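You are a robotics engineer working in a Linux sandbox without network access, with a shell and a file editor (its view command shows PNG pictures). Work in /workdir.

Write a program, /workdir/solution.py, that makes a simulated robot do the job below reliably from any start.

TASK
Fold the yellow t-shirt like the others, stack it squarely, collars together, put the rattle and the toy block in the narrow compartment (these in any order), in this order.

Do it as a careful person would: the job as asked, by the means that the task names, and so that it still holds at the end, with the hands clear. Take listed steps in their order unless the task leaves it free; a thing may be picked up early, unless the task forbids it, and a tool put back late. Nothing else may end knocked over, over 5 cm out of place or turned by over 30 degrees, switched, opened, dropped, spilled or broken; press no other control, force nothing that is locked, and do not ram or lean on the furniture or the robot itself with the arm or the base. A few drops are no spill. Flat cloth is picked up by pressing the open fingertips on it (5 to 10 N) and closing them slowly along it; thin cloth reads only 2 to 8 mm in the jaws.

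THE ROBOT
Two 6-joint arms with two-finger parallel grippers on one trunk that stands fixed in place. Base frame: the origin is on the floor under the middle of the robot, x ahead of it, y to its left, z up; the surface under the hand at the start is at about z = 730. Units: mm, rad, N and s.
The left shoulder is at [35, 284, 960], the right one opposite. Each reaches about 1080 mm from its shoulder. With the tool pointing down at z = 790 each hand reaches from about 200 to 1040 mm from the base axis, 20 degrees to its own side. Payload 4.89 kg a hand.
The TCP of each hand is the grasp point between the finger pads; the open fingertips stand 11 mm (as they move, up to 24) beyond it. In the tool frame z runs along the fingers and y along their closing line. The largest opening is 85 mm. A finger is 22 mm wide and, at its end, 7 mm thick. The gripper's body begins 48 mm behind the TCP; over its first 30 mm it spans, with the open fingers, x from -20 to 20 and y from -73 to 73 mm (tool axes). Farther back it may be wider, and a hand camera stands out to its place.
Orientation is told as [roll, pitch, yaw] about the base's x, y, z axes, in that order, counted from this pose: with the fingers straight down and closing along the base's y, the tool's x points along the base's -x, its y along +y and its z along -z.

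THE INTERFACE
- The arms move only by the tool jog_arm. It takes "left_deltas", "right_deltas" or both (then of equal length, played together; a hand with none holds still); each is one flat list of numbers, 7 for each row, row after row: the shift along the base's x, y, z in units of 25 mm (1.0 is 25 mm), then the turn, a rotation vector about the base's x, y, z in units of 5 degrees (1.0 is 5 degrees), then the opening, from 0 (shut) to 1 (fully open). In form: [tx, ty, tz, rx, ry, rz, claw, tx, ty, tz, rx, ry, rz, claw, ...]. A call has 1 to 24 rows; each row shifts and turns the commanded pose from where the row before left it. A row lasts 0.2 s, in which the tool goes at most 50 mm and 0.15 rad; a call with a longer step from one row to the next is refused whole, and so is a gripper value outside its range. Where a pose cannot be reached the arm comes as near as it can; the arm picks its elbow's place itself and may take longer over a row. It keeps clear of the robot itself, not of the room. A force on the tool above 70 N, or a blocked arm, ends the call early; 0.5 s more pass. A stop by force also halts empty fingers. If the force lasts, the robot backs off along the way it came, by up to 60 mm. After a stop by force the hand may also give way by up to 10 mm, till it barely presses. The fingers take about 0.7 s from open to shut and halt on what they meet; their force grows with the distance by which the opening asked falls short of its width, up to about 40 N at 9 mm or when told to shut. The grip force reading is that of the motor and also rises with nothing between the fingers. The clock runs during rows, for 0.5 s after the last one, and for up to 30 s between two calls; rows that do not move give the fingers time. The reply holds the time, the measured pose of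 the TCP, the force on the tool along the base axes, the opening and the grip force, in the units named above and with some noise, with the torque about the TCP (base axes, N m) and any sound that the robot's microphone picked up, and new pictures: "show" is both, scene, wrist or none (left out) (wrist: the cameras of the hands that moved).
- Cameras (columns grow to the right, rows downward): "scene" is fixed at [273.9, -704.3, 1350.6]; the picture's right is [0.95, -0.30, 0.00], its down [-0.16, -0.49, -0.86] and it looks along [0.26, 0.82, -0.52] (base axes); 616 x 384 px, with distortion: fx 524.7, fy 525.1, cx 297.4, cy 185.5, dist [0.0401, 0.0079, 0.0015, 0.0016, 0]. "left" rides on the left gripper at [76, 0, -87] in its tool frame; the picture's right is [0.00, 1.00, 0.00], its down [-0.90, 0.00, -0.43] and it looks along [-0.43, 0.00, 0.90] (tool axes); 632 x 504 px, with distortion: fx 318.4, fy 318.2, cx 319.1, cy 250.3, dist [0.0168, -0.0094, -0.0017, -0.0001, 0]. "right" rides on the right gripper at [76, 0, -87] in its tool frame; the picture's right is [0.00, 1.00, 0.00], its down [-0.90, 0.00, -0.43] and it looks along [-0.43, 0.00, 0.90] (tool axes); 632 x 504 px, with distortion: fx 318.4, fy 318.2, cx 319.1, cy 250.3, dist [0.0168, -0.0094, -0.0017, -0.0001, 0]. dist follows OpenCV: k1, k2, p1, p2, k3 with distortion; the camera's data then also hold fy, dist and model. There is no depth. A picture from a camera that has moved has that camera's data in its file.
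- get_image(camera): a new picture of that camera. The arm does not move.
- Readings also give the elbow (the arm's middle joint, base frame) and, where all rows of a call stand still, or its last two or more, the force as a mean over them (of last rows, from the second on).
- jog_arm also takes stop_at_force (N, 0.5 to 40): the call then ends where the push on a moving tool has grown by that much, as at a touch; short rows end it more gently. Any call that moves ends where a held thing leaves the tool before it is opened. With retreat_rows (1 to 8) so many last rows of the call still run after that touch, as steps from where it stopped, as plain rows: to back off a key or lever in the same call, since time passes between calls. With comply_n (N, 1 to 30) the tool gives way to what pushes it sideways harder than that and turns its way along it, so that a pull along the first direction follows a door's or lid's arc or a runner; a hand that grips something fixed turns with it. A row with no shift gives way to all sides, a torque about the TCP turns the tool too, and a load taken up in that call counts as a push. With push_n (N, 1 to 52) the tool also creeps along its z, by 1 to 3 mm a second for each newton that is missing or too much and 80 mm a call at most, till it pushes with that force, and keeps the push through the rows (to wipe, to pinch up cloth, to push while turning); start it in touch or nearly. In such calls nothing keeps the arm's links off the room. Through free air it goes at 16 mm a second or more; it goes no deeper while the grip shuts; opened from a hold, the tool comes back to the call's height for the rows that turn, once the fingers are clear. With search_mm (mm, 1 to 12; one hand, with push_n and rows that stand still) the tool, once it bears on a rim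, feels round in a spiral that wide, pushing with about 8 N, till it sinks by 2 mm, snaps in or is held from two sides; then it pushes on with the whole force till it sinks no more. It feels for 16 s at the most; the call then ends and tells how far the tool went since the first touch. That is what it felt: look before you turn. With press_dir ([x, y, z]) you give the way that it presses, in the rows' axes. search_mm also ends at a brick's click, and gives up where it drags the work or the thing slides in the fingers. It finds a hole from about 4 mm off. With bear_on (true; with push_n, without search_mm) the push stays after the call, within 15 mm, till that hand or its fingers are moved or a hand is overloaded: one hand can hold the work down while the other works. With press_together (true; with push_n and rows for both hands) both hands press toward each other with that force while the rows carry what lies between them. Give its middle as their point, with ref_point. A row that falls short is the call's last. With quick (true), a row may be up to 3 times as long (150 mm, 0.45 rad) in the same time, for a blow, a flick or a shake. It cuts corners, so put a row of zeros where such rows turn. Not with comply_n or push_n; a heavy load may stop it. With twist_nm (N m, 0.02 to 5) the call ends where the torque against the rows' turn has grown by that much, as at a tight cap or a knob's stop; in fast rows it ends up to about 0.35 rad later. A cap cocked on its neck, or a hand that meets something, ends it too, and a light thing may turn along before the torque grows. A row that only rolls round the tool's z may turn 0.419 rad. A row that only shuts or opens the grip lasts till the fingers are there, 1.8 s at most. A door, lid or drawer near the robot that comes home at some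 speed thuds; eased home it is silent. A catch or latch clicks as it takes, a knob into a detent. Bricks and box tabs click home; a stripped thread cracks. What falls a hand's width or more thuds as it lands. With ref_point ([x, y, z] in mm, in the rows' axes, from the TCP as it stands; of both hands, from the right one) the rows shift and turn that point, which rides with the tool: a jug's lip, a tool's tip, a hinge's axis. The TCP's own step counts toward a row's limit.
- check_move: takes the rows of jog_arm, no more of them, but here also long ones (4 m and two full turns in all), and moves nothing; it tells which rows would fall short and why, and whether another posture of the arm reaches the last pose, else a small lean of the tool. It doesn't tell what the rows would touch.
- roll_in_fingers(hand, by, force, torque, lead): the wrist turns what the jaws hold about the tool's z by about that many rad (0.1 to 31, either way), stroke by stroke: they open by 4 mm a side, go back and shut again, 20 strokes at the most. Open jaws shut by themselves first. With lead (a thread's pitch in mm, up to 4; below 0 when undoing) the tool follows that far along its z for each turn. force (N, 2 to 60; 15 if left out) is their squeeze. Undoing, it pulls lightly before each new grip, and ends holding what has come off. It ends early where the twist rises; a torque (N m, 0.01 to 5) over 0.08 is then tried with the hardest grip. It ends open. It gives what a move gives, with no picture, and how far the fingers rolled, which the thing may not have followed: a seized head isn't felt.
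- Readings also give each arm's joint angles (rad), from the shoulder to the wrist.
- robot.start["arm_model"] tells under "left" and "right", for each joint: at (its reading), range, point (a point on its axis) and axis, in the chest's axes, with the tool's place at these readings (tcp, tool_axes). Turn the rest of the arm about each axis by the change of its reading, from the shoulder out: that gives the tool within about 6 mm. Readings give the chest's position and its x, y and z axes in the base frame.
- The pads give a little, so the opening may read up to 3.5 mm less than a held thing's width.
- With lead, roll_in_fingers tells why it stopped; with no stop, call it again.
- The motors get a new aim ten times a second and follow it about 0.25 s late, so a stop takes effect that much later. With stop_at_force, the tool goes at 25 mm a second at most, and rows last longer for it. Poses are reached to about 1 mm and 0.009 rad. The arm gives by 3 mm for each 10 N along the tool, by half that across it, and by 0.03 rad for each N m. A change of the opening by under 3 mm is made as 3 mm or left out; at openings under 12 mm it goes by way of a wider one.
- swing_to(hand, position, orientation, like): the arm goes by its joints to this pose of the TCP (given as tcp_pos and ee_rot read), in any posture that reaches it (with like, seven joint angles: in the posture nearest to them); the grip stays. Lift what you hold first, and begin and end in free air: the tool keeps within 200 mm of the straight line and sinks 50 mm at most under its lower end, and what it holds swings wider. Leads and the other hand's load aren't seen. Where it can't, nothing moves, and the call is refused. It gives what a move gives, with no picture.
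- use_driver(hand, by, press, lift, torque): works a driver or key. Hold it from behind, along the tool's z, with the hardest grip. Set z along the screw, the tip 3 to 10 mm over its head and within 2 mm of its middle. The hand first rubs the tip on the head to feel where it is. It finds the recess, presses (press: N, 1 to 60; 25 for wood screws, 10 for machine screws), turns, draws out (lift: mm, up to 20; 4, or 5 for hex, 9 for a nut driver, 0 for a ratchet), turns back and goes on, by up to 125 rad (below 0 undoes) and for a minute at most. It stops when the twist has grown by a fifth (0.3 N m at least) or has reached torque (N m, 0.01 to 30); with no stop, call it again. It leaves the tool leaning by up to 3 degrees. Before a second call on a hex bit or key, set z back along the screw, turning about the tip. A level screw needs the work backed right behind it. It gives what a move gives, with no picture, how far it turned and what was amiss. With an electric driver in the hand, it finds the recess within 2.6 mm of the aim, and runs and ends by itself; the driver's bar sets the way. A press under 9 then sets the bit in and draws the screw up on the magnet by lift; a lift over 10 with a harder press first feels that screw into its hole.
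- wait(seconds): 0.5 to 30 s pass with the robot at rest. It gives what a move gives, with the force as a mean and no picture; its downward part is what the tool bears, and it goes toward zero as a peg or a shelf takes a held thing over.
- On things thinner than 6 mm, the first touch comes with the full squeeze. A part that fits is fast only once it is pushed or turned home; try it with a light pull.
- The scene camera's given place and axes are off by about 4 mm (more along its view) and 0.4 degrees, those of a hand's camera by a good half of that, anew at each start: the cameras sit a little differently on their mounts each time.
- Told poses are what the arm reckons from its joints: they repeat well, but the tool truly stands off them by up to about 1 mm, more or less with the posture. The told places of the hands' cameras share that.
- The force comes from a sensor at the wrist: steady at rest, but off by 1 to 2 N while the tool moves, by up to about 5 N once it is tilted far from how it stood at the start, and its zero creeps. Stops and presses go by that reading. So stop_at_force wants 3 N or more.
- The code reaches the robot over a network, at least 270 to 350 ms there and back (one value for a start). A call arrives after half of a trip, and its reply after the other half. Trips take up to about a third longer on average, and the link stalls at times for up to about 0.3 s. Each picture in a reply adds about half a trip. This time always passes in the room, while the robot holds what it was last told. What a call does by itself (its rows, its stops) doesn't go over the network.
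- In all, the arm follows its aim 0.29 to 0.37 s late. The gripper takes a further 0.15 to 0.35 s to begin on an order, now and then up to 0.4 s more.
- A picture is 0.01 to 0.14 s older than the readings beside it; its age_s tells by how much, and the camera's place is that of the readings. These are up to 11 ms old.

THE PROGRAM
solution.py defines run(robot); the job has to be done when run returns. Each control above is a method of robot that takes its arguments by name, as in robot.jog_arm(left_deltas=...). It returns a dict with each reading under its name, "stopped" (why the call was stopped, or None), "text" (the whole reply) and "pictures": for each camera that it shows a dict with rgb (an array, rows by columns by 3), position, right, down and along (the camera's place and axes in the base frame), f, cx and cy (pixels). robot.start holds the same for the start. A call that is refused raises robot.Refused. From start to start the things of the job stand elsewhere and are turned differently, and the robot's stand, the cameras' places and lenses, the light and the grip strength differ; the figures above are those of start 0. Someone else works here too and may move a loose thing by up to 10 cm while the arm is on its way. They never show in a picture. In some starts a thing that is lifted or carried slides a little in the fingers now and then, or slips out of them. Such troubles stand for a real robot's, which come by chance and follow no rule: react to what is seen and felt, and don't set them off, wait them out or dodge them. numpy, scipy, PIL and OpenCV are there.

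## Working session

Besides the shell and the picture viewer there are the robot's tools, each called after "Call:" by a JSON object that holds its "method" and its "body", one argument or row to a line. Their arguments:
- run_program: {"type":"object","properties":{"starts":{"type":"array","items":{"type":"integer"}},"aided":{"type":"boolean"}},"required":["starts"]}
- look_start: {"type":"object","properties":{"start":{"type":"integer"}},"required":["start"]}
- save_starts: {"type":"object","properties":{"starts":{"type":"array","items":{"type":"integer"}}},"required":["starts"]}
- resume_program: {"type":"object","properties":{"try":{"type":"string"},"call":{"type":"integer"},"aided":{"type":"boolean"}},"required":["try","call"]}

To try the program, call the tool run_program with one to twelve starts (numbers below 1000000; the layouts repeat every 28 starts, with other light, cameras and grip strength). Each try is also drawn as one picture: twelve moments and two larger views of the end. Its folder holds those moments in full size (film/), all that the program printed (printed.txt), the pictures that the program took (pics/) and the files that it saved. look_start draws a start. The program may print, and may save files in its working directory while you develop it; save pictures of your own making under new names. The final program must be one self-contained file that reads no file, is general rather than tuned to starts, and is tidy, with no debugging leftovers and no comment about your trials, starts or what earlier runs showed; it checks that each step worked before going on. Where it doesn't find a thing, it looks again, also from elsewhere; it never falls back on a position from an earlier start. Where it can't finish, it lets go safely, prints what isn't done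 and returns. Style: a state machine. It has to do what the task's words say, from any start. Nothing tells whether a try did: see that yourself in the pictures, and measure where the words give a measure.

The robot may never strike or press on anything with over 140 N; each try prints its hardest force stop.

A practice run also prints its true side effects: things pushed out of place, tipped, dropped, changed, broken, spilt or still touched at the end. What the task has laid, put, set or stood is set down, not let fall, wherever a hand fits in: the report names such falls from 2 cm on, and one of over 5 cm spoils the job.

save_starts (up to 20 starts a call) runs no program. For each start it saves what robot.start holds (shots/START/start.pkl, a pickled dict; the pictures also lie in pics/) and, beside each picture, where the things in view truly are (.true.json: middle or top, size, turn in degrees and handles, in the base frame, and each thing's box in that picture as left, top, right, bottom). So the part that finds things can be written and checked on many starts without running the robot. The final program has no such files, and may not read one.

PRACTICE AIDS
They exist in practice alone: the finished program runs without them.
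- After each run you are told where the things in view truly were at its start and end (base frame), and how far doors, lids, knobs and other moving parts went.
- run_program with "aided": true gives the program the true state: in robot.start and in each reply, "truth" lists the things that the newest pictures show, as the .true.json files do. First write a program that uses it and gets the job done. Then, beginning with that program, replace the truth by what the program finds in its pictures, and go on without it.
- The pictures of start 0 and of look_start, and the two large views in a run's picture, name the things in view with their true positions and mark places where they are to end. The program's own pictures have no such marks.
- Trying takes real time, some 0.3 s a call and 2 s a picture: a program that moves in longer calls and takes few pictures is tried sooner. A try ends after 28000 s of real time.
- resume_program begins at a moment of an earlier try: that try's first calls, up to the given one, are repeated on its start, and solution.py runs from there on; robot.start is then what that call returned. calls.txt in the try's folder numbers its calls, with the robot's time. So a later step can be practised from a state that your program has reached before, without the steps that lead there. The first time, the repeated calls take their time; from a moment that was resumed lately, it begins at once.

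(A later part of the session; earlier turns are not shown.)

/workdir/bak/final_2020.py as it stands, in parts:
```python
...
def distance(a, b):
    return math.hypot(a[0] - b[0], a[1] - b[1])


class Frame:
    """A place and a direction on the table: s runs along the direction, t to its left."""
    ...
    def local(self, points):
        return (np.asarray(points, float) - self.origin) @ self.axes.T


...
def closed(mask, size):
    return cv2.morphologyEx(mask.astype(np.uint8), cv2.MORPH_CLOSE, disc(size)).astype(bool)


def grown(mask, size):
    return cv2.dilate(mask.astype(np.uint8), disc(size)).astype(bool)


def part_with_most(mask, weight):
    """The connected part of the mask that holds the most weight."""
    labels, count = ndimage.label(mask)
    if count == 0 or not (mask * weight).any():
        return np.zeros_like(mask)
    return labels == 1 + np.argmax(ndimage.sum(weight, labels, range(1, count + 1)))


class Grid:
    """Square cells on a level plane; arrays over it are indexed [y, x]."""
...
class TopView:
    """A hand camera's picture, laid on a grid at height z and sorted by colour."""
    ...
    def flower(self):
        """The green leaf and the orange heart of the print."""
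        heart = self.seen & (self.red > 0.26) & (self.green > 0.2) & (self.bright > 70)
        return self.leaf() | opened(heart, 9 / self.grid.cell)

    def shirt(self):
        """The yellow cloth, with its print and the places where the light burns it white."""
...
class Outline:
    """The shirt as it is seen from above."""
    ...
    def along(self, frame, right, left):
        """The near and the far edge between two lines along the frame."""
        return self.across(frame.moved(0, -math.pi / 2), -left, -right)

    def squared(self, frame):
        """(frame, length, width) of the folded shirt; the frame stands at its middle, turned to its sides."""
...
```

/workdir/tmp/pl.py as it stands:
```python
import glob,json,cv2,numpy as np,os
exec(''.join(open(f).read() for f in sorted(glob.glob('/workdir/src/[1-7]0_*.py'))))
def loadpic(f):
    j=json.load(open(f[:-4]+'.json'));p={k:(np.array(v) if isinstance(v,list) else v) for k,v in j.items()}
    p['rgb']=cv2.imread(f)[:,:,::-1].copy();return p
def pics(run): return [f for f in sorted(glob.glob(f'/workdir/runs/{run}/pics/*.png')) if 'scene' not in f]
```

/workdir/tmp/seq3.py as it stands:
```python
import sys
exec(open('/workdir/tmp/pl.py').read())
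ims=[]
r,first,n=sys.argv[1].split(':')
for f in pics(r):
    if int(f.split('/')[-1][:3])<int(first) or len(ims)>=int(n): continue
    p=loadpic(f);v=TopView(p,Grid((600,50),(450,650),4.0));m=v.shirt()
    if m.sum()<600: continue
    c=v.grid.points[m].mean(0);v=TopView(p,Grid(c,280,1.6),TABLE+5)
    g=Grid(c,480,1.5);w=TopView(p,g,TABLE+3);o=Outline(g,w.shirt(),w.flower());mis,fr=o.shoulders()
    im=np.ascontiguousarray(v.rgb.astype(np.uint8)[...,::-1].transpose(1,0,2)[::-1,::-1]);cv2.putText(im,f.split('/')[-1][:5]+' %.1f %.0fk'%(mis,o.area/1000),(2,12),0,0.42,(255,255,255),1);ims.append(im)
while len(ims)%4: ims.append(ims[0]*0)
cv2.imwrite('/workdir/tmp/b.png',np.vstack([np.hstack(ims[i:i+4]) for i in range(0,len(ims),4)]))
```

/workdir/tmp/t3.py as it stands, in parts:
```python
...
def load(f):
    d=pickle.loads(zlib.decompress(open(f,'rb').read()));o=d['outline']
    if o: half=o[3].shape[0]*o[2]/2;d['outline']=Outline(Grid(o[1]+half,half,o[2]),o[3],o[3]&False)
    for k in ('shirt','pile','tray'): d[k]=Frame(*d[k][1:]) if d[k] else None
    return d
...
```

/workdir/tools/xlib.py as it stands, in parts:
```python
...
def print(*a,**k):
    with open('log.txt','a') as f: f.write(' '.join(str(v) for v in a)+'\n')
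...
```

View /workdir/runs/058_start633/film.png

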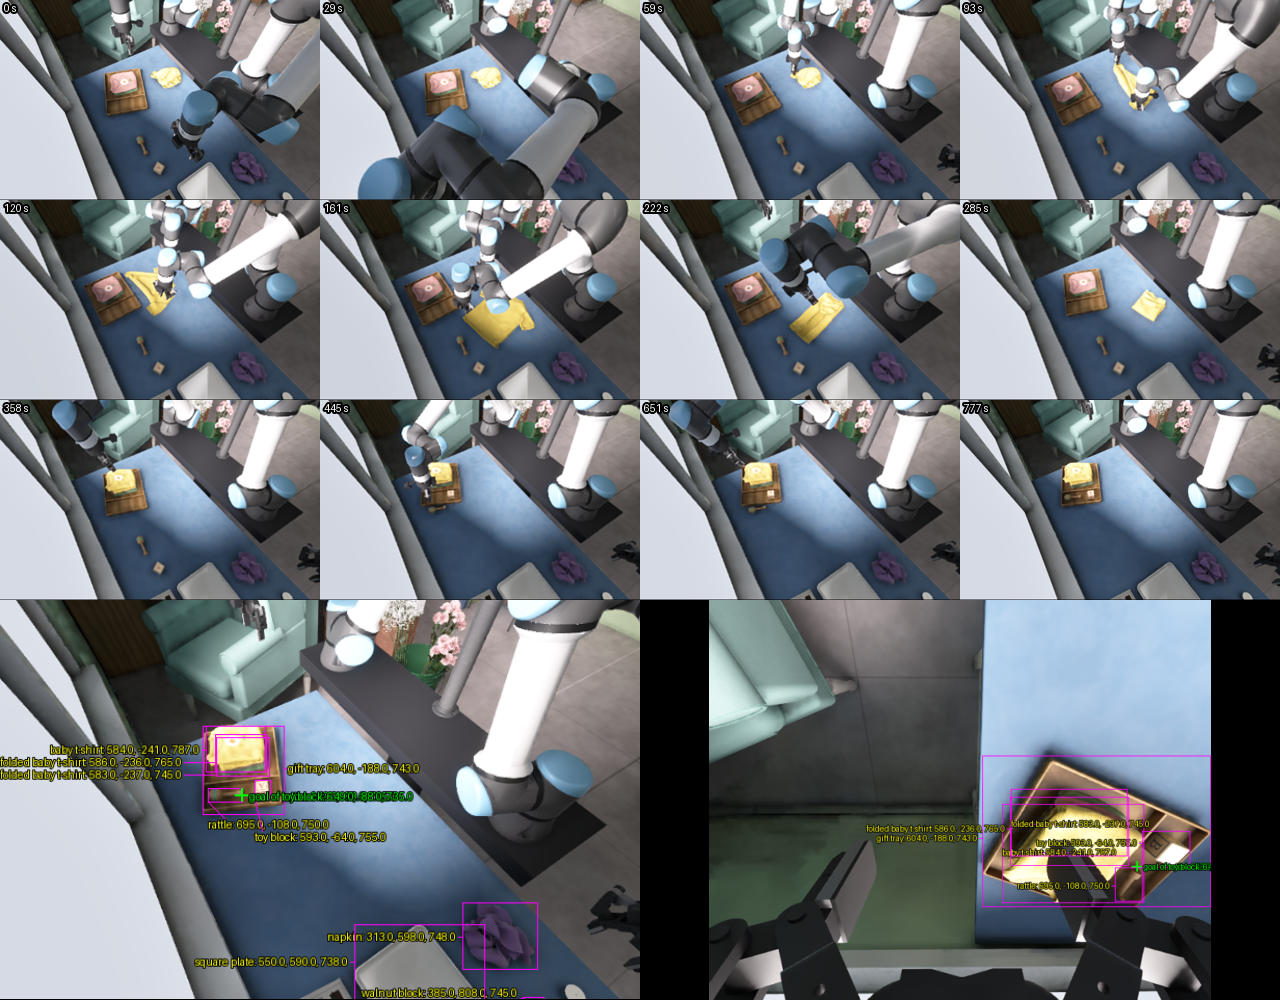

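```bash
cd /workdir && sed -n 280,318p src/70_job.py; sed -n 100,186p src/60_moves.py; ls runs/058_start633/pics | grep -v json | tr '\n' ' '
```

```text
                self.set_down(hand, raised(turned, TOY_GRIP_Z - 4))
                raise Setback(f"the {name} met something on its way")
        finally:
            here = Frame(*self.arms.pose(hand)[[0, 1, 3]])
            self.toys[name] = Frame(*here.place(in_hand), here.angle + angle)

    def set_down(self, hand, pose):
        self.arms.follow({hand: [pose]}, stop_at_force=5)
        held = self.arms.width(hand)
        self.arms.let_go([hand], min(1.0, (held + 14) / 85))
        if held < 8:
            raise Setback("the toy has slipped from the fingers")

    def set_aside(self, name, needed, near):
        """Puts the toy on a free spot, well in reach and close to near, where it doesn't block the other."""
        def in_reach(toys):
            return all(self.plan_toy(other, toy.origin, None, toys) for other, toy in toys.items() if other != name)

        points = self.table.grid.points[::3, ::3].reshape(-1, 2)
        free = self.table.room(self.table.taken | self.table.under(self.tray))(points) > 80
        free &= (self.table.room(needed)(points) > TOY_ROOM) & (self.table.inside(points) > 70)
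        for other, toy in self.toys.items():
            free &= (other == name) | (np.linalg.norm(points - toy.origin, axis=1) > 125)
        points = points[free]
        cost = np.linalg.norm(points - near, axis=1) / 150 + np.minimum(*(reach_cost(hand, points) for hand in HANDS))
        spots = points[np.argsort(cost)]
        could_block = in_reach({other: toy for other, toy in self.toys.items() if other != name})
        while len(spots):
            blocks = could_block and not in_reach({**self.toys, name: Frame(*spots[0], self.toys[name].angle)})
            if not blocks and self.move_toy(name, spots[0], None, TABLE):
                return
            spots = spots[np.linalg.norm(spots - spots[0], axis=1) > 50]
        raise Setback(f"there is no spot for the {name}")

    def put_toys(self):
        """Looks into the narrow compartment and fetches a toy that is still missing there."""
        picture = self.locate_loaded_tray()
        if distance(self.tray.origin, self.tray_home.origin) > 35 and self.visits[State.RETURN_TRAY] < 8:
            return State.RETURN_TRAY


def patting_moves(pile):
    """Pats the stacked shirt flat, from its collar to its fold."""
    low, high = PILE_TOP + 35, PILE_TOP + 72
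    spots = [(s, t * (-1) ** row) for row, s in enumerate((50, 5, -40, -70)) for t in (-48, 0, 48)]
    stops = [(pile.at(s, t), z) for s, t in spots for z in (high, low, high)]
    return [{hand: Carry(pile.origin, pile.angle + math.pi / 2, stops, rad(90), high, rad(40), rad(20))} for hand in HANDS]


# ---------------------------------------------------------------- where there is room to work

Work = collections.namedtuple("Work", "ground grips angles")
WORK = {
    "trail": Work(np.array([(-40, -250), (45, -250), (95, 50), (95, 215), (-100, 215), (-100, 50)]),
                  {"right": [(0, -200), (0, 170)], "left": [(0, 200), (0, -170)]}, {0: 0}),
    "spread": Work(np.array([(15, -215), (15, 215), (-170, 150), (-256, -115), (-170, -135)]),
                   {"right": [(0, -190), (-250, -190), (-170, 0)], "left": [(0, 190), (-250, 190)]},
                   {20: 0, 10: 0.1, 0: 0.3, -10: 0.8, -20: 1.5}),
    "flat": Work(PATTERN * (1.04, 1), {"right": [(335, -112), (335, 0), (96, 190), (59, -121), (20, -55)],
                                       "left": [(335, 112), (335, 0), (96, -190), (59, 121), (20, 55)]},
                 {0: 0, 10: 0.3, -10: 0.3, 20: 1.0, -20: 1.0}),
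}


def reach_cost(hand, points):
    radius = np.linalg.norm(points - SHOULDER[hand][:2], axis=-1)
    return (np.maximum(radius - 850, 0) / 60) ** 2 + (np.maximum(275 - points[..., 0], 0) / 25) ** 2 + (radius / 1200) ** 2


def best_place(work, table, room, toys):
    """(cost, Frame) of the best place for this kind of work; a toy in the way adds to the cost."""
    origins = Grid((table.front + 190, table.right + 400), (190, 400), 12.0).points.reshape(-1, 1, 2)
    rim = traced(np.vstack([work.ground, work.ground[:1]]), 30)
    options = []
    for degrees, extra in work.angles.items():
        turned = Frame(0, 0, rad(degrees))
        points = origins + turned.place(rim)
        cost = extra + (np.maximum(38 - room(points).min(1), 0) / 9) ** 2
        cost += (np.maximum(26 - table.inside(points).min(1), 0) / 7) ** 2
        for hand, grips in work.grips.items():
            cost += reach_cost(hand, origins + turned.place(grips)).sum(1)
        inner = origins + turned.place(np.vstack([rim, (rim + rim.mean(0)) / 2, rim.mean(0)]))
        for toy in toys:
            cost += 1.5 * (np.linalg.norm(inner - toy.origin, axis=-1).min(1) < TOY_ROOM)
        options.append((cost.min(), Frame(*origins[cost.argmin(), 0], rad(degrees))))
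    return min(options, key=lambda option: option[0])


TOY_ROOM = 85.0
TOY_GRIP_Z, TOY_LIFT = TABLE + 27, 44.0
GRIP_LEAD = {"rattle": 26.0, "toy block": 0.0}


def toy_moves(name, toy, spot, ways, fits):
    """The ways to take a toy to the spot: squarely and to lie along one of the ways, or anyhow if they are None."""
    rattle, anyhow = name == "rattle", ways is None
    lead = GRIP_LEAD[name]
    closings = [math.pi / 2] if rattle else [0, math.pi / 2]
    turns = np.radians([0, 25, -25, 50, -50]) if anyhow else [wrap(way - toy.angle) for way in ways]
    slack, most_lean = (rad(55 if rattle else 15), rad(63)) if anyhow else (rad(15 if rattle else 0), rad(40))
    moves = []
    for closing, turn, hand in itertools.product(closings, turns, HANDS):
        grip, end = toy.at(lead, 0), spot + lead * heading(toy.angle + turn)
        high = TOY_GRIP_Z + TOY_LIFT
        stops = [(grip, high, 0.0), (end, high, turn), (end, TOY_GRIP_Z - 4, turn)]
        moves.append({hand: Carry(grip, toy.angle + closing, stops, slack, TOY_GRIP_Z, most_lean, rad(6), fits)})
    return moves


def rake_moves(name, toy, tray):
    """Sweeps the shut fingers just over the tray's wall, outwards against the toy."""
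    z, half = TABLE + 53, TRAY[0][:, :2].max(0)
    local = tray.local(toy.at(GRIP_LEAD[name], 0))
    outward = np.sign(local) * np.eye(2)[np.argmax(np.abs(local) - half)]
    wall = local - outward * (outward @ local - np.abs(outward) @ half)
    start, end = tray.place(wall - 13 * outward), tray.place(wall + 48 * outward)
    return [{hand: Carry(start, angle_of(end - start), [(end, z)], rad(15), z, rad(50), rad(6))} for hand in HANDS]


def tray_moves(tray, goal, side):
    """Slides the tray by the outer wall of its narrow compartment."""
    z = TABLE + 36
    return [{hand: Carry(tray.at(s, side * 157), tray.angle + math.pi / 2,
                         [(goal.at(s, side * 157), z, wrap(goal.angle - tray.angle))], z=z, most_lean=rad(50), more_lean=0)}
            for hand in HANDS for s in (-10, -60)]

000_left.png 000_right.png 000_scene.png 006_right.png 010_left.png 013_left.png 015_left.png 018_left.png 032_right.png 043_left.png 058_right.png 073_left.png 087_left.png 101_left.png 114_right.png 116_right.png 129_right.png 152_right.png 154_right.png 156_right.png 159_left.png 161_left.png 174_right.png 177_left.png 180_right.png 192_right.png 194_right.png 197_right.png 199_right.png 202_right.png 204_right.png 207_right.png 209_right.png 212_right.png 214_right.png 217_right.png 219_right.png 222_right.png 224_right.png 226_right.png 236_right.png 240_left.png 242_left.png 254_right.png 
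```

```bash
cd /workdir && sed -n 150,200p runs/058_start633/calls.txt | cut -c1-230; python3 - <<'E'
import cv2,numpy as np
fs='152_right 156_right 159_left 161_left 174_right 177_left 180_right 192_right 194_right 226_right 236_right 254_right'.split()
ims=[]
for f in fs:
    im=cv2.resize(cv2.imread(f'/workdir/runs/058_start633/pics/{f}.png'),(400,319));cv2.putText(im,f,(3,14),0,0.5,(0,0,255),1);ims.append(im)
cv2.imwrite('/workdir/tmp/b.png',np.vstack([np.hstack(ims[i:i+4]) for i in range(0,12,4)]))
E
```

```text
150 441.7 s jog_arm
151 443.7 s jog_arm
152 445.4 s jog_arm
153 450.9 s jog_arm
154 451.2 s get_image
155 453.0 s jog_arm
156 453.4 s get_image
157 474.6 s jog_arm
158 475.0 s get_image
159 496.6 s jog_arm
160 497.1 s get_image
161 518.6 s jog_arm
162 519.0 s get_image
163 540.6 s jog_arm
164 541.0 s get_image
165 563.4 s jog_arm
166 563.8 s get_image
167 585.4 s jog_arm
168 585.7 s get_image
169 607.2 s jog_arm
170 607.6 s get_image
171 628.9 s jog_arm
172 629.2 s get_image
173 651.0 s jog_arm
174 651.4 s get_image
175 672.8 s jog_arm
176 673.2 s get_image
177 694.0 s jog_arm
178 694.4 s get_image
179 696.5 s jog_arm
180 696.9 s get_image
181 700.4 s jog_arm
182 700.9 s get_image
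183 703.3 s jog_arm
184 706.1 s jog_arm
185 708.9 s jog_arm
186 710.6 s jog_arm
187 719.1 s jog_arm
188 722.2 s jog_arm
189 724.4 s jog_arm
190 726.1 s jog_arm
191 729.0 s jog_arm
192 729.4 s get_image
193 732.7 s jog_arm
194 736.8 s jog_arm
195 737.1 s get_image
196 739.7 s jog_arm
197 740.1 s get_image
198 741.8 s jog_arm
199 744.7 s jog_arm
200 746.9 s jog_arm
```

View /workdir/tmp/b.png

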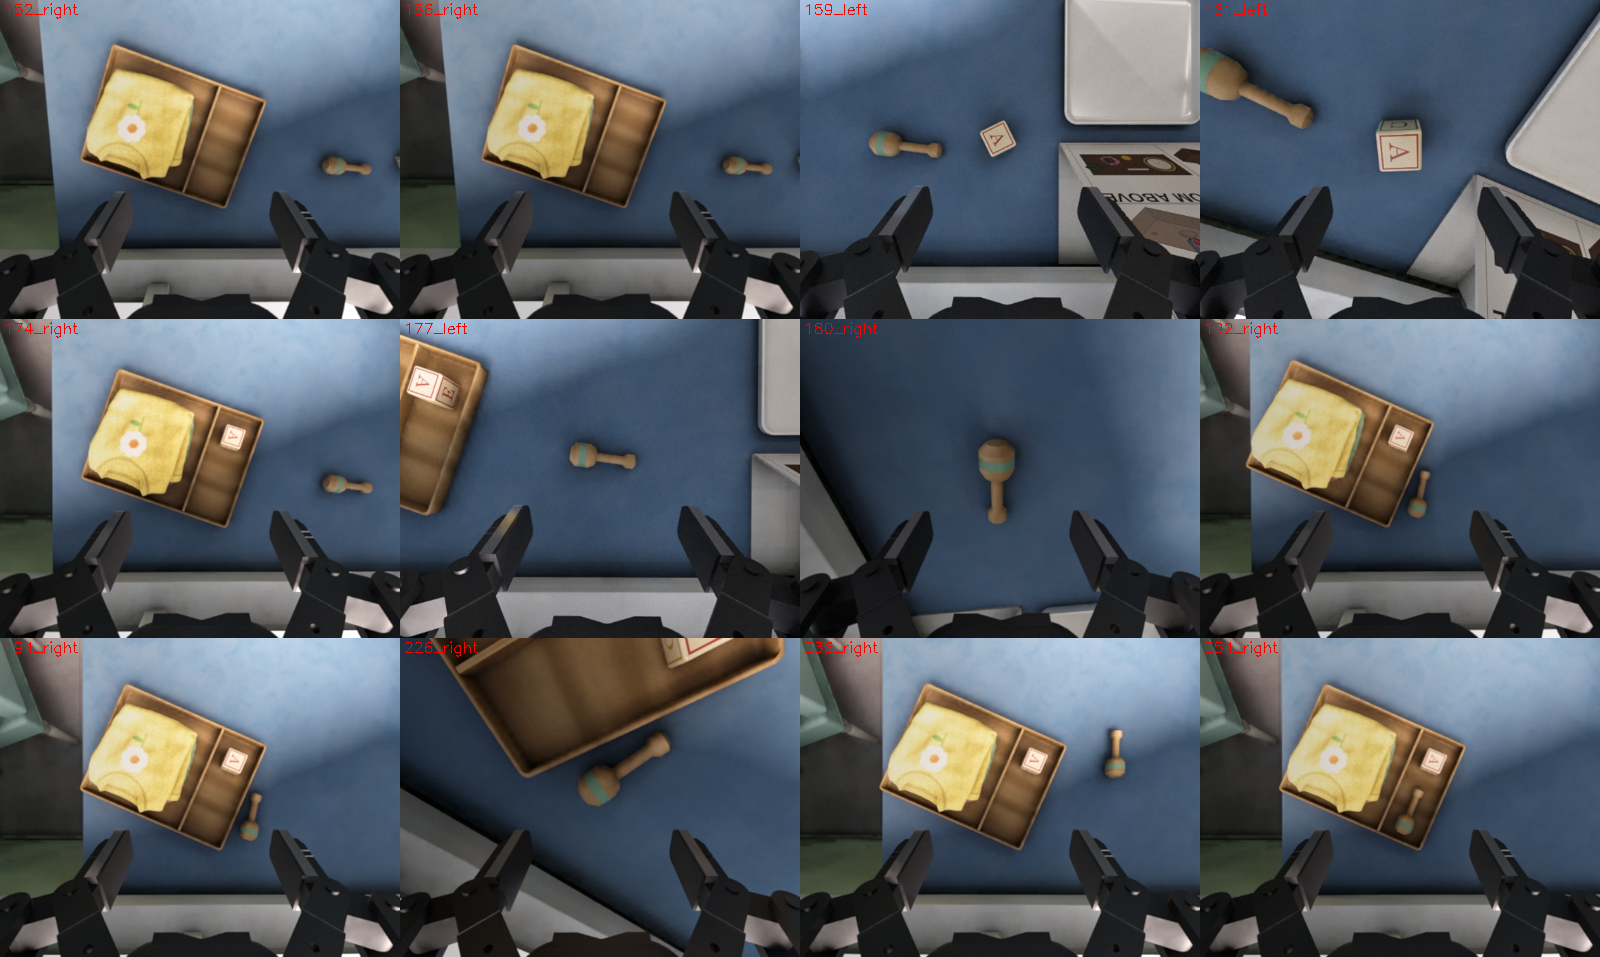

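```bash
cd /workdir && cat tmp/fin.py | head -40; python3 tmp/fin.py 058 616:699,-249,-96 617:866,-159,-88 618:696,-351,-96 619:854,-278,-82 620:804,-207,-83 621:851,-315,-74 622:797,-342,-92 623:713,52,-87 624:739,-277,-99 625:663,-382,-91 632:605,-181,-96 633:586,-236,-113
```

```text
# fin.py batch start:x,y,turn ...   (true pile middle and turn at the end)
import sys,glob,json,cv2,numpy as np,importlib.util
spec=importlib.util.spec_from_file_location('s','/workdir/bak/final_1550.py');S=importlib.util.module_from_spec(spec);spec.loader.exec_module(S)
from PIL import Image
def loadpic(f):
    d=json.load(open(f[:-4]+'.json'));p={k:(np.array(v) if isinstance(v,list) else v) for k,v in d.items()};p['rgb']=np.array(Image.open(f).convert('RGB'));return p
ims=[]
for a in sys.argv[2:]:
    n,v=a.split(':');x,y,t=map(float,v.split(','))
    pile=S.Frame(x,y,np.radians(t+90))
    fs=sorted(glob.glob(f'/workdir/runs/{sys.argv[1]}_start{n}/pics/*_[lr]*.png'))
    pic=loadpic(fs[-1])
    g=S.Grid(pile.at(0,45),200,1.0);view=S.TopView(pic,g,S.PILE_TOP+12)
    m=view.shirt();loc=pile.local(g.points[m])
    lo,hi=loc.min(0),loc.max(0)
    print(n,'edges fold %+.0f collar %+.0f right %+.0f left %+.0f  size %.0f x %.0f'%(-lo[0]-89,hi[0]-89,-lo[1]-81.5,hi[1]-81.5,*(hi-lo)))
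    im=view.rgb.astype(np.uint8)[...,::-1].copy()
    cv2.polylines(im,[g.index(pile.place([(-89,-81.5),(89,-81.5),(89,81.5),(-89,81.5)])).astype(np.int32)],True,(255,0,255),1)
    im=np.ascontiguousarray(im.transpose(1,0,2)[::-1,::-1])[40:360]
    cv2.putText(im,n,(2,14),0,0.5,(255,255,255),1);ims.append(im)
while len(ims)%4: ims.append(ims[0]*0)
cv2.imwrite('/workdir/tmp/a.png',np.vstack([np.hstack(ims[i:i+4]) for i in range(0,len(ims),4)]))
616 edges fold +3 collar +2 right -2 left +14  size 183 x 175
617 edges fold -14 collar +6 right -9 left +15  size 170 x 170
618 edges fold -1 collar +12 right +1 left +7  size 189 x 171
619 edges fold +7 collar -1 right +9 left +11  size 185 x 182
620 edges fold +10 collar -8 right +8 left +7  size 180 x 178
621 edges fold +12 collar -8 right +4 left -6  size 182 x 161
622 edges fold +5 collar +1 right -1 left +20  size 184 x 182
623 edges fold +6 collar +1 right +4 left +5  size 185 x 172
624 edges fold +12 collar -15 right -0 left -6  size 175 x 157
625 edges fold +3 collar +6 right +13 left -15  size 187 x 160
632 edges fold -4 collar +14 right +8 left -2  size 188 x 169
633 edges fold -7 collar +17 right +13 left +8  size 188 x 185
```

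View /workdir/tmp/a.png

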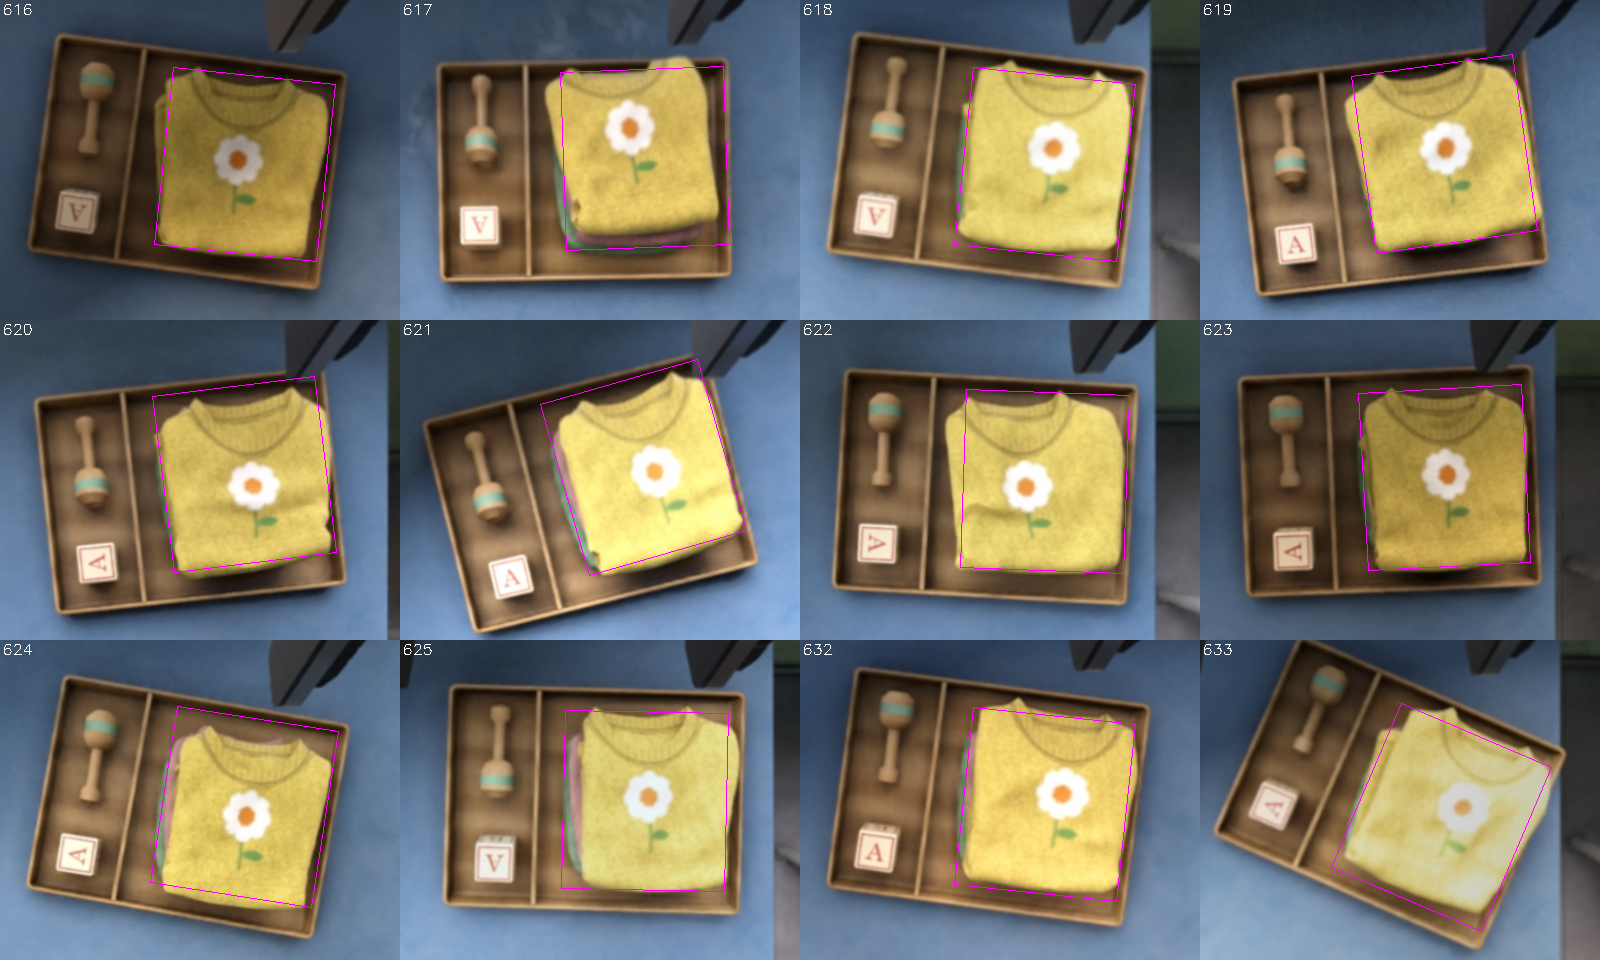

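```bash
cd /workdir && ls runs/058_start617/pics | grep -v json | tr '\n' ' '; python3 tmp/seq3.py 058_start617:70:12
```

```text
000_left.png 000_right.png 000_scene.png 006_right.png 008_right.png 013_left.png 015_left.png 018_left.png 021_left.png 046_right.png 058_left.png 061_left.png 074_right.png 089_right.png 092_left.png 106_right.png 112_left.png 125_left.png 138_right.png 140_right.png 153_right.png 173_right.png 176_right.png 178_right.png 181_left.png 183_left.png 195_right.png 199_left.png 201_left.png 214_right.png 
```

View /workdir/tmp/b.png

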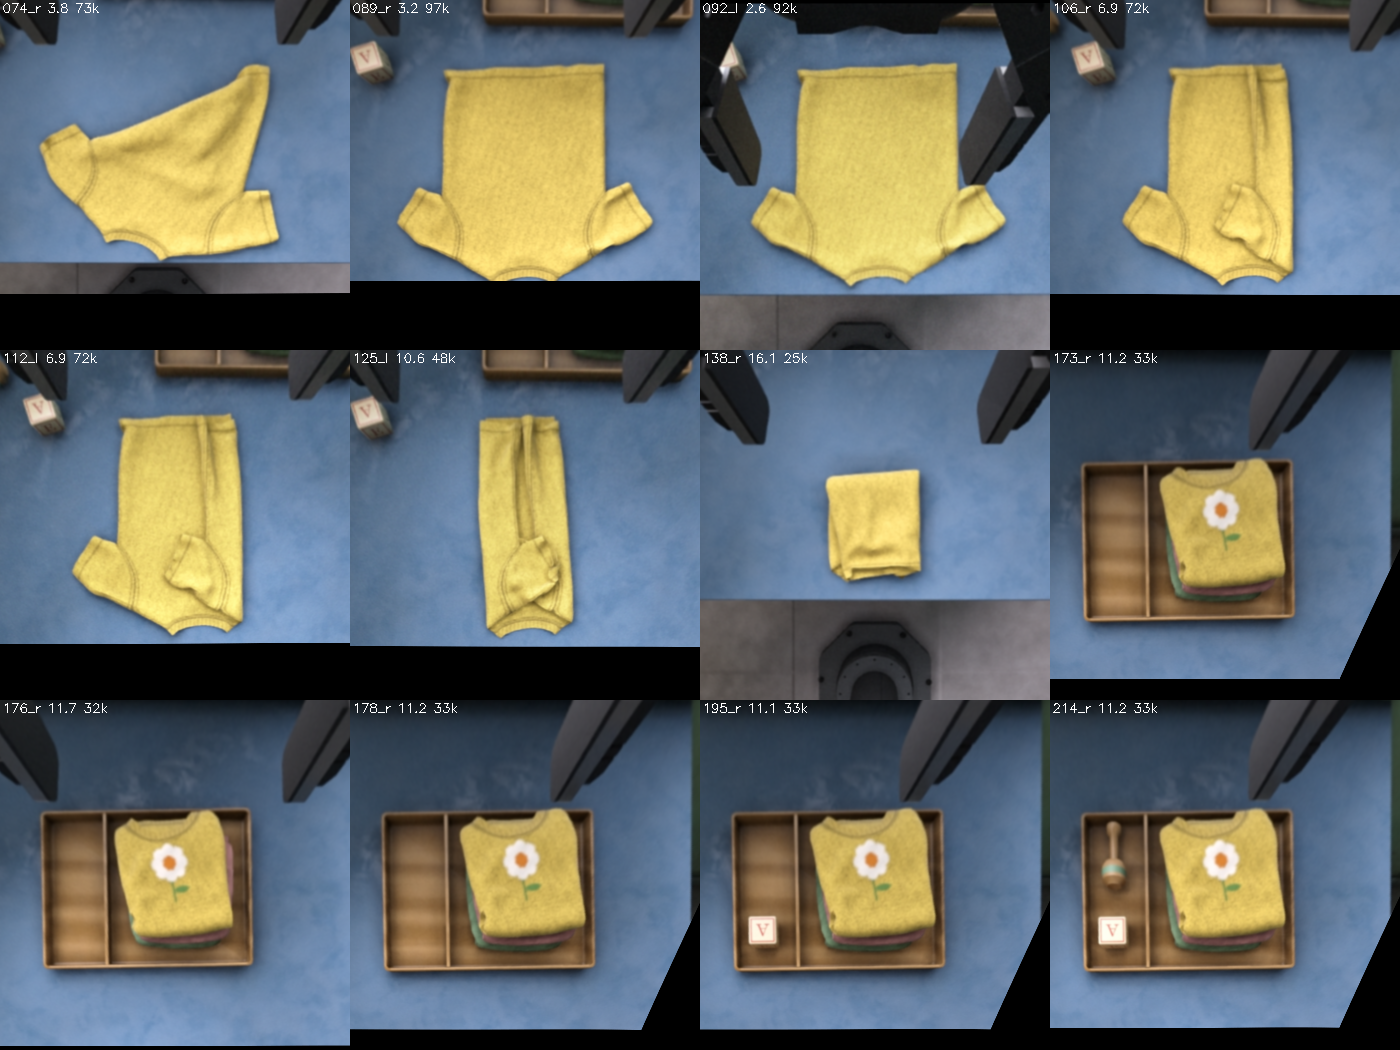

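```bash
cd /workdir && python3 - <<'E'
import cv2,numpy as np
ims=[]
for f in ['058_start617/pics/176_right','058_start617/pics/214_right','058_start617/pics/138_right']:
    im=cv2.imread(f'/workdir/runs/{f}.png');ims.append(cv2.resize(im[60:380,130:450],None,fx=1.7,fy=1.7,interpolation=cv2.INTER_CUBIC))
cv2.imwrite('/workdir/tmp/b.png',np.hstack(ims))
E
sed -n 84,100p src/60_moves.py; sed -n 105,140p runs/058_start617/calls.txt | tr '\n' ';'; ls runs/058_start617/film
```

```text
def stack_move(outline, packet, length, pile, level=TABLE):
    """Lifts the folded shirt by its fold and lays it on the pile, collar first. packet points to the fold."""
    flip = 1 if math.cos(pile.angle - packet.angle) > 0 else -1
    turn = wrap(pile.angle - packet.angle, math.pi)
    hang = length - 11
    carries = {}
    for hand, side in SIDE.items():
        t = flip * side * 59
        s = outline.along(packet, t - 8, t + 8)[1] - 11
        stops = [(packet.at(s - back, t), level + rise, 0.0) for back, rise in ((0, 60), (85, 170), (105, 260))]
        top, far = PILE_TOP + hang + 24, length / 2 + 9
        way = [(far, top + 30), (far, top - 13), (far - 80, top - 78), (far - 133, top - 126),
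               (far - hang + 4, PILE_TOP + 37)]
        stops += [(pile.at(a, side * 59 + 3), z, turn) for a, z in way]
        carries[hand] = Carry(packet.at(s, t), packet.angle, stops, z=level + 34)
    return [carries]

105 339.0 s jog_arm;106 339.3 s get_image;107 342.0 s jog_arm;108 342.3 s get_image;109 347.5 s jog_arm;110 352.8 s jog_arm;111 354.2 s jog_arm;112 356.4 s jog_arm;113 358.4 s jog_arm;114 366.6 s jog_arm;115 368.6 s jog_arm;116 370.2 s jog_arm;117 375.0 s jog_arm;118 378.4 s jog_arm;119 378.7 s get_image;120 383.8 s jog_arm;121 387.6 s jog_arm;122 390.1 s jog_arm;123 397.7 s jog_arm;124 400.7 s jog_arm;125 405.5 s jog_arm;126 408.9 s jog_arm;127 410.9 s jog_arm;128 412.5 s jog_arm;129 417.8 s jog_arm;130 421.4 s jog_arm;131 427.2 s jog_arm;132 433.0 s jog_arm;133 438.8 s jog_arm;134 442.6 s jog_arm;135 444.2 s jog_arm;136 447.1 s jog_arm;137 447.4 s get_image;138 450.2 s jog_arm;139 450.5 s get_image;140 453.3 s jog_arm;00_0s.png
01_27s.png
02_59s.png
03_84s.png
04_117s.png
05_153s.png
06_185s.png
07_235s.png
08_300s.png
09_378s.png
10_450s.png
11_551s.png
```

View /workdir/tmp/b.png

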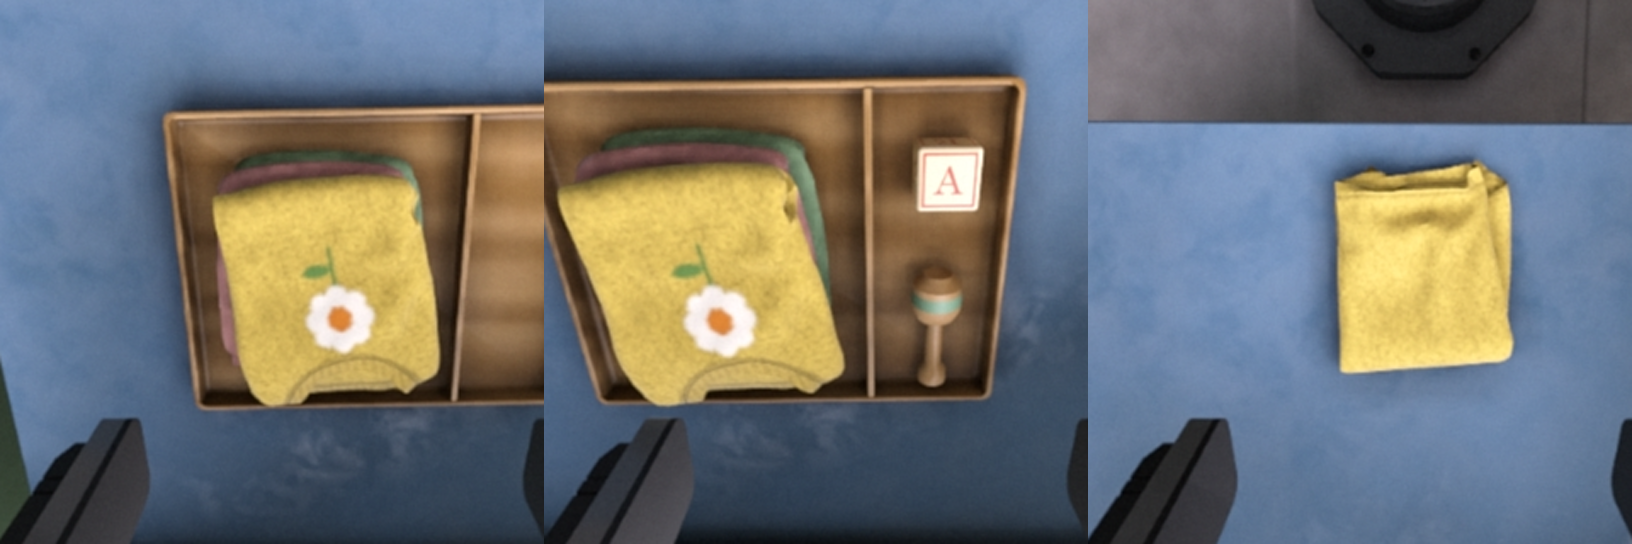

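```bash
cd /workdir && cat > tmp/col.py <<'E'
# col.py batch... : flower-to-neck distance etc. in the last picture
import sys,glob,json,cv2,numpy as np,importlib.util
spec=importlib.util.spec_from_file_location('s','/workdir/bak/final_2020.py');S=importlib.util.module_from_spec(spec);spec.loader.exec_module(S)
from PIL import Image
def loadpic(f):
    d=json.load(open(f[:-4]+'.json'));p={k:(np.array(v) if isinstance(v,list) else v) for k,v in d.items()};p['rgb']=np.array(Image.open(f).convert('RGB'));return p
for b in sys.argv[1:]:
  for r in sorted(glob.glob(f'/workdir/runs/{b}_start*')):
    fs=sorted(glob.glob(r+'/pics/*_[lr]*.png'))
    out=[]
    for f in fs[-14:]:
        p=loadpic(f);v=S.TopView(p,S.Grid((700,-100),(450,450),4.0),S.PILE_TOP+12);m=v.shirt()&v.flower()
        if m.sum()<30: continue
        c=np.median(v.grid.points[m],0)
        if S.distance(np.array(p['position'])[:2],c+(76+50,0))>260: continue
        g=S.Grid(c,200,1.5);w=S.TopView(p,g,S.PILE_TOP+12);mask=w.shirt()
        if (S.grown(mask,5)&~w.seen).sum()>12: continue
        o=S.Outline(g,S.part_with_most(S.closed(mask,5),mask),w.flower())
        if not 22000<o.area<36000: continue
        try:
            fr,L,W=o.squared(S.Frame(*o.centre,np.pi))
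        except Exception as e: continue
        fl=np.median(fr.local(o.flower),0);a,bb=o.along(fr,fl[1]-12,fl[1]+12)
        out.append('%s neck %.0f fold %.0f t %+.0f L %.0f'%(f.split('/')[-1][:3],fl[0]-a,bb-fl[0],fl[1],L))
    print(r.split('/')[-1],' | '.join(out[:2]+out[-1:]))
E
python3 tmp/col.py 058 053 051 050 049; python3 - <<'E'
import cv2
im=cv2.imread('/workdir/runs/058_start617/film/11_551s.png');print(im.shape);cv2.imwrite('/workdir/tmp/b.png',cv2.resize(im,None,fx=2,fy=2,interpolation=cv2.INTER_CUBIC))
E
```

```text
058_start616 
058_start617 
058_start618 
058_start619 
058_start620 
058_start621 
058_start622 
058_start623 
058_start624 
058_start625 
058_start632 
058_start633 
053_start549 
053_start563 
053_start567 
053_start569 
053_start572 
053_start576 
053_start577 
053_start580 
053_start582 
053_start585 
053_start587 
053_start605 
051_start528 
051_start529 
051_start530 
051_start531 
051_start533 
051_start534 
051_start542 
051_start546 
051_start548 
051_start549 
051_start551 
051_start554 
050_start512 
050_start513 
050_start514 
050_start515 
050_start516 
050_start517 
050_start518 
050_start519 
050_start522 
050_start523 
050_start525 
050_start527 
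049_start504 
049_start505 
049_start506 
049_start507 
049_start508 
049_start509 
049_start510 
049_start511 
049_start520 
049_start521 
049_start524 
049_start526 
(400, 640, 3)
```

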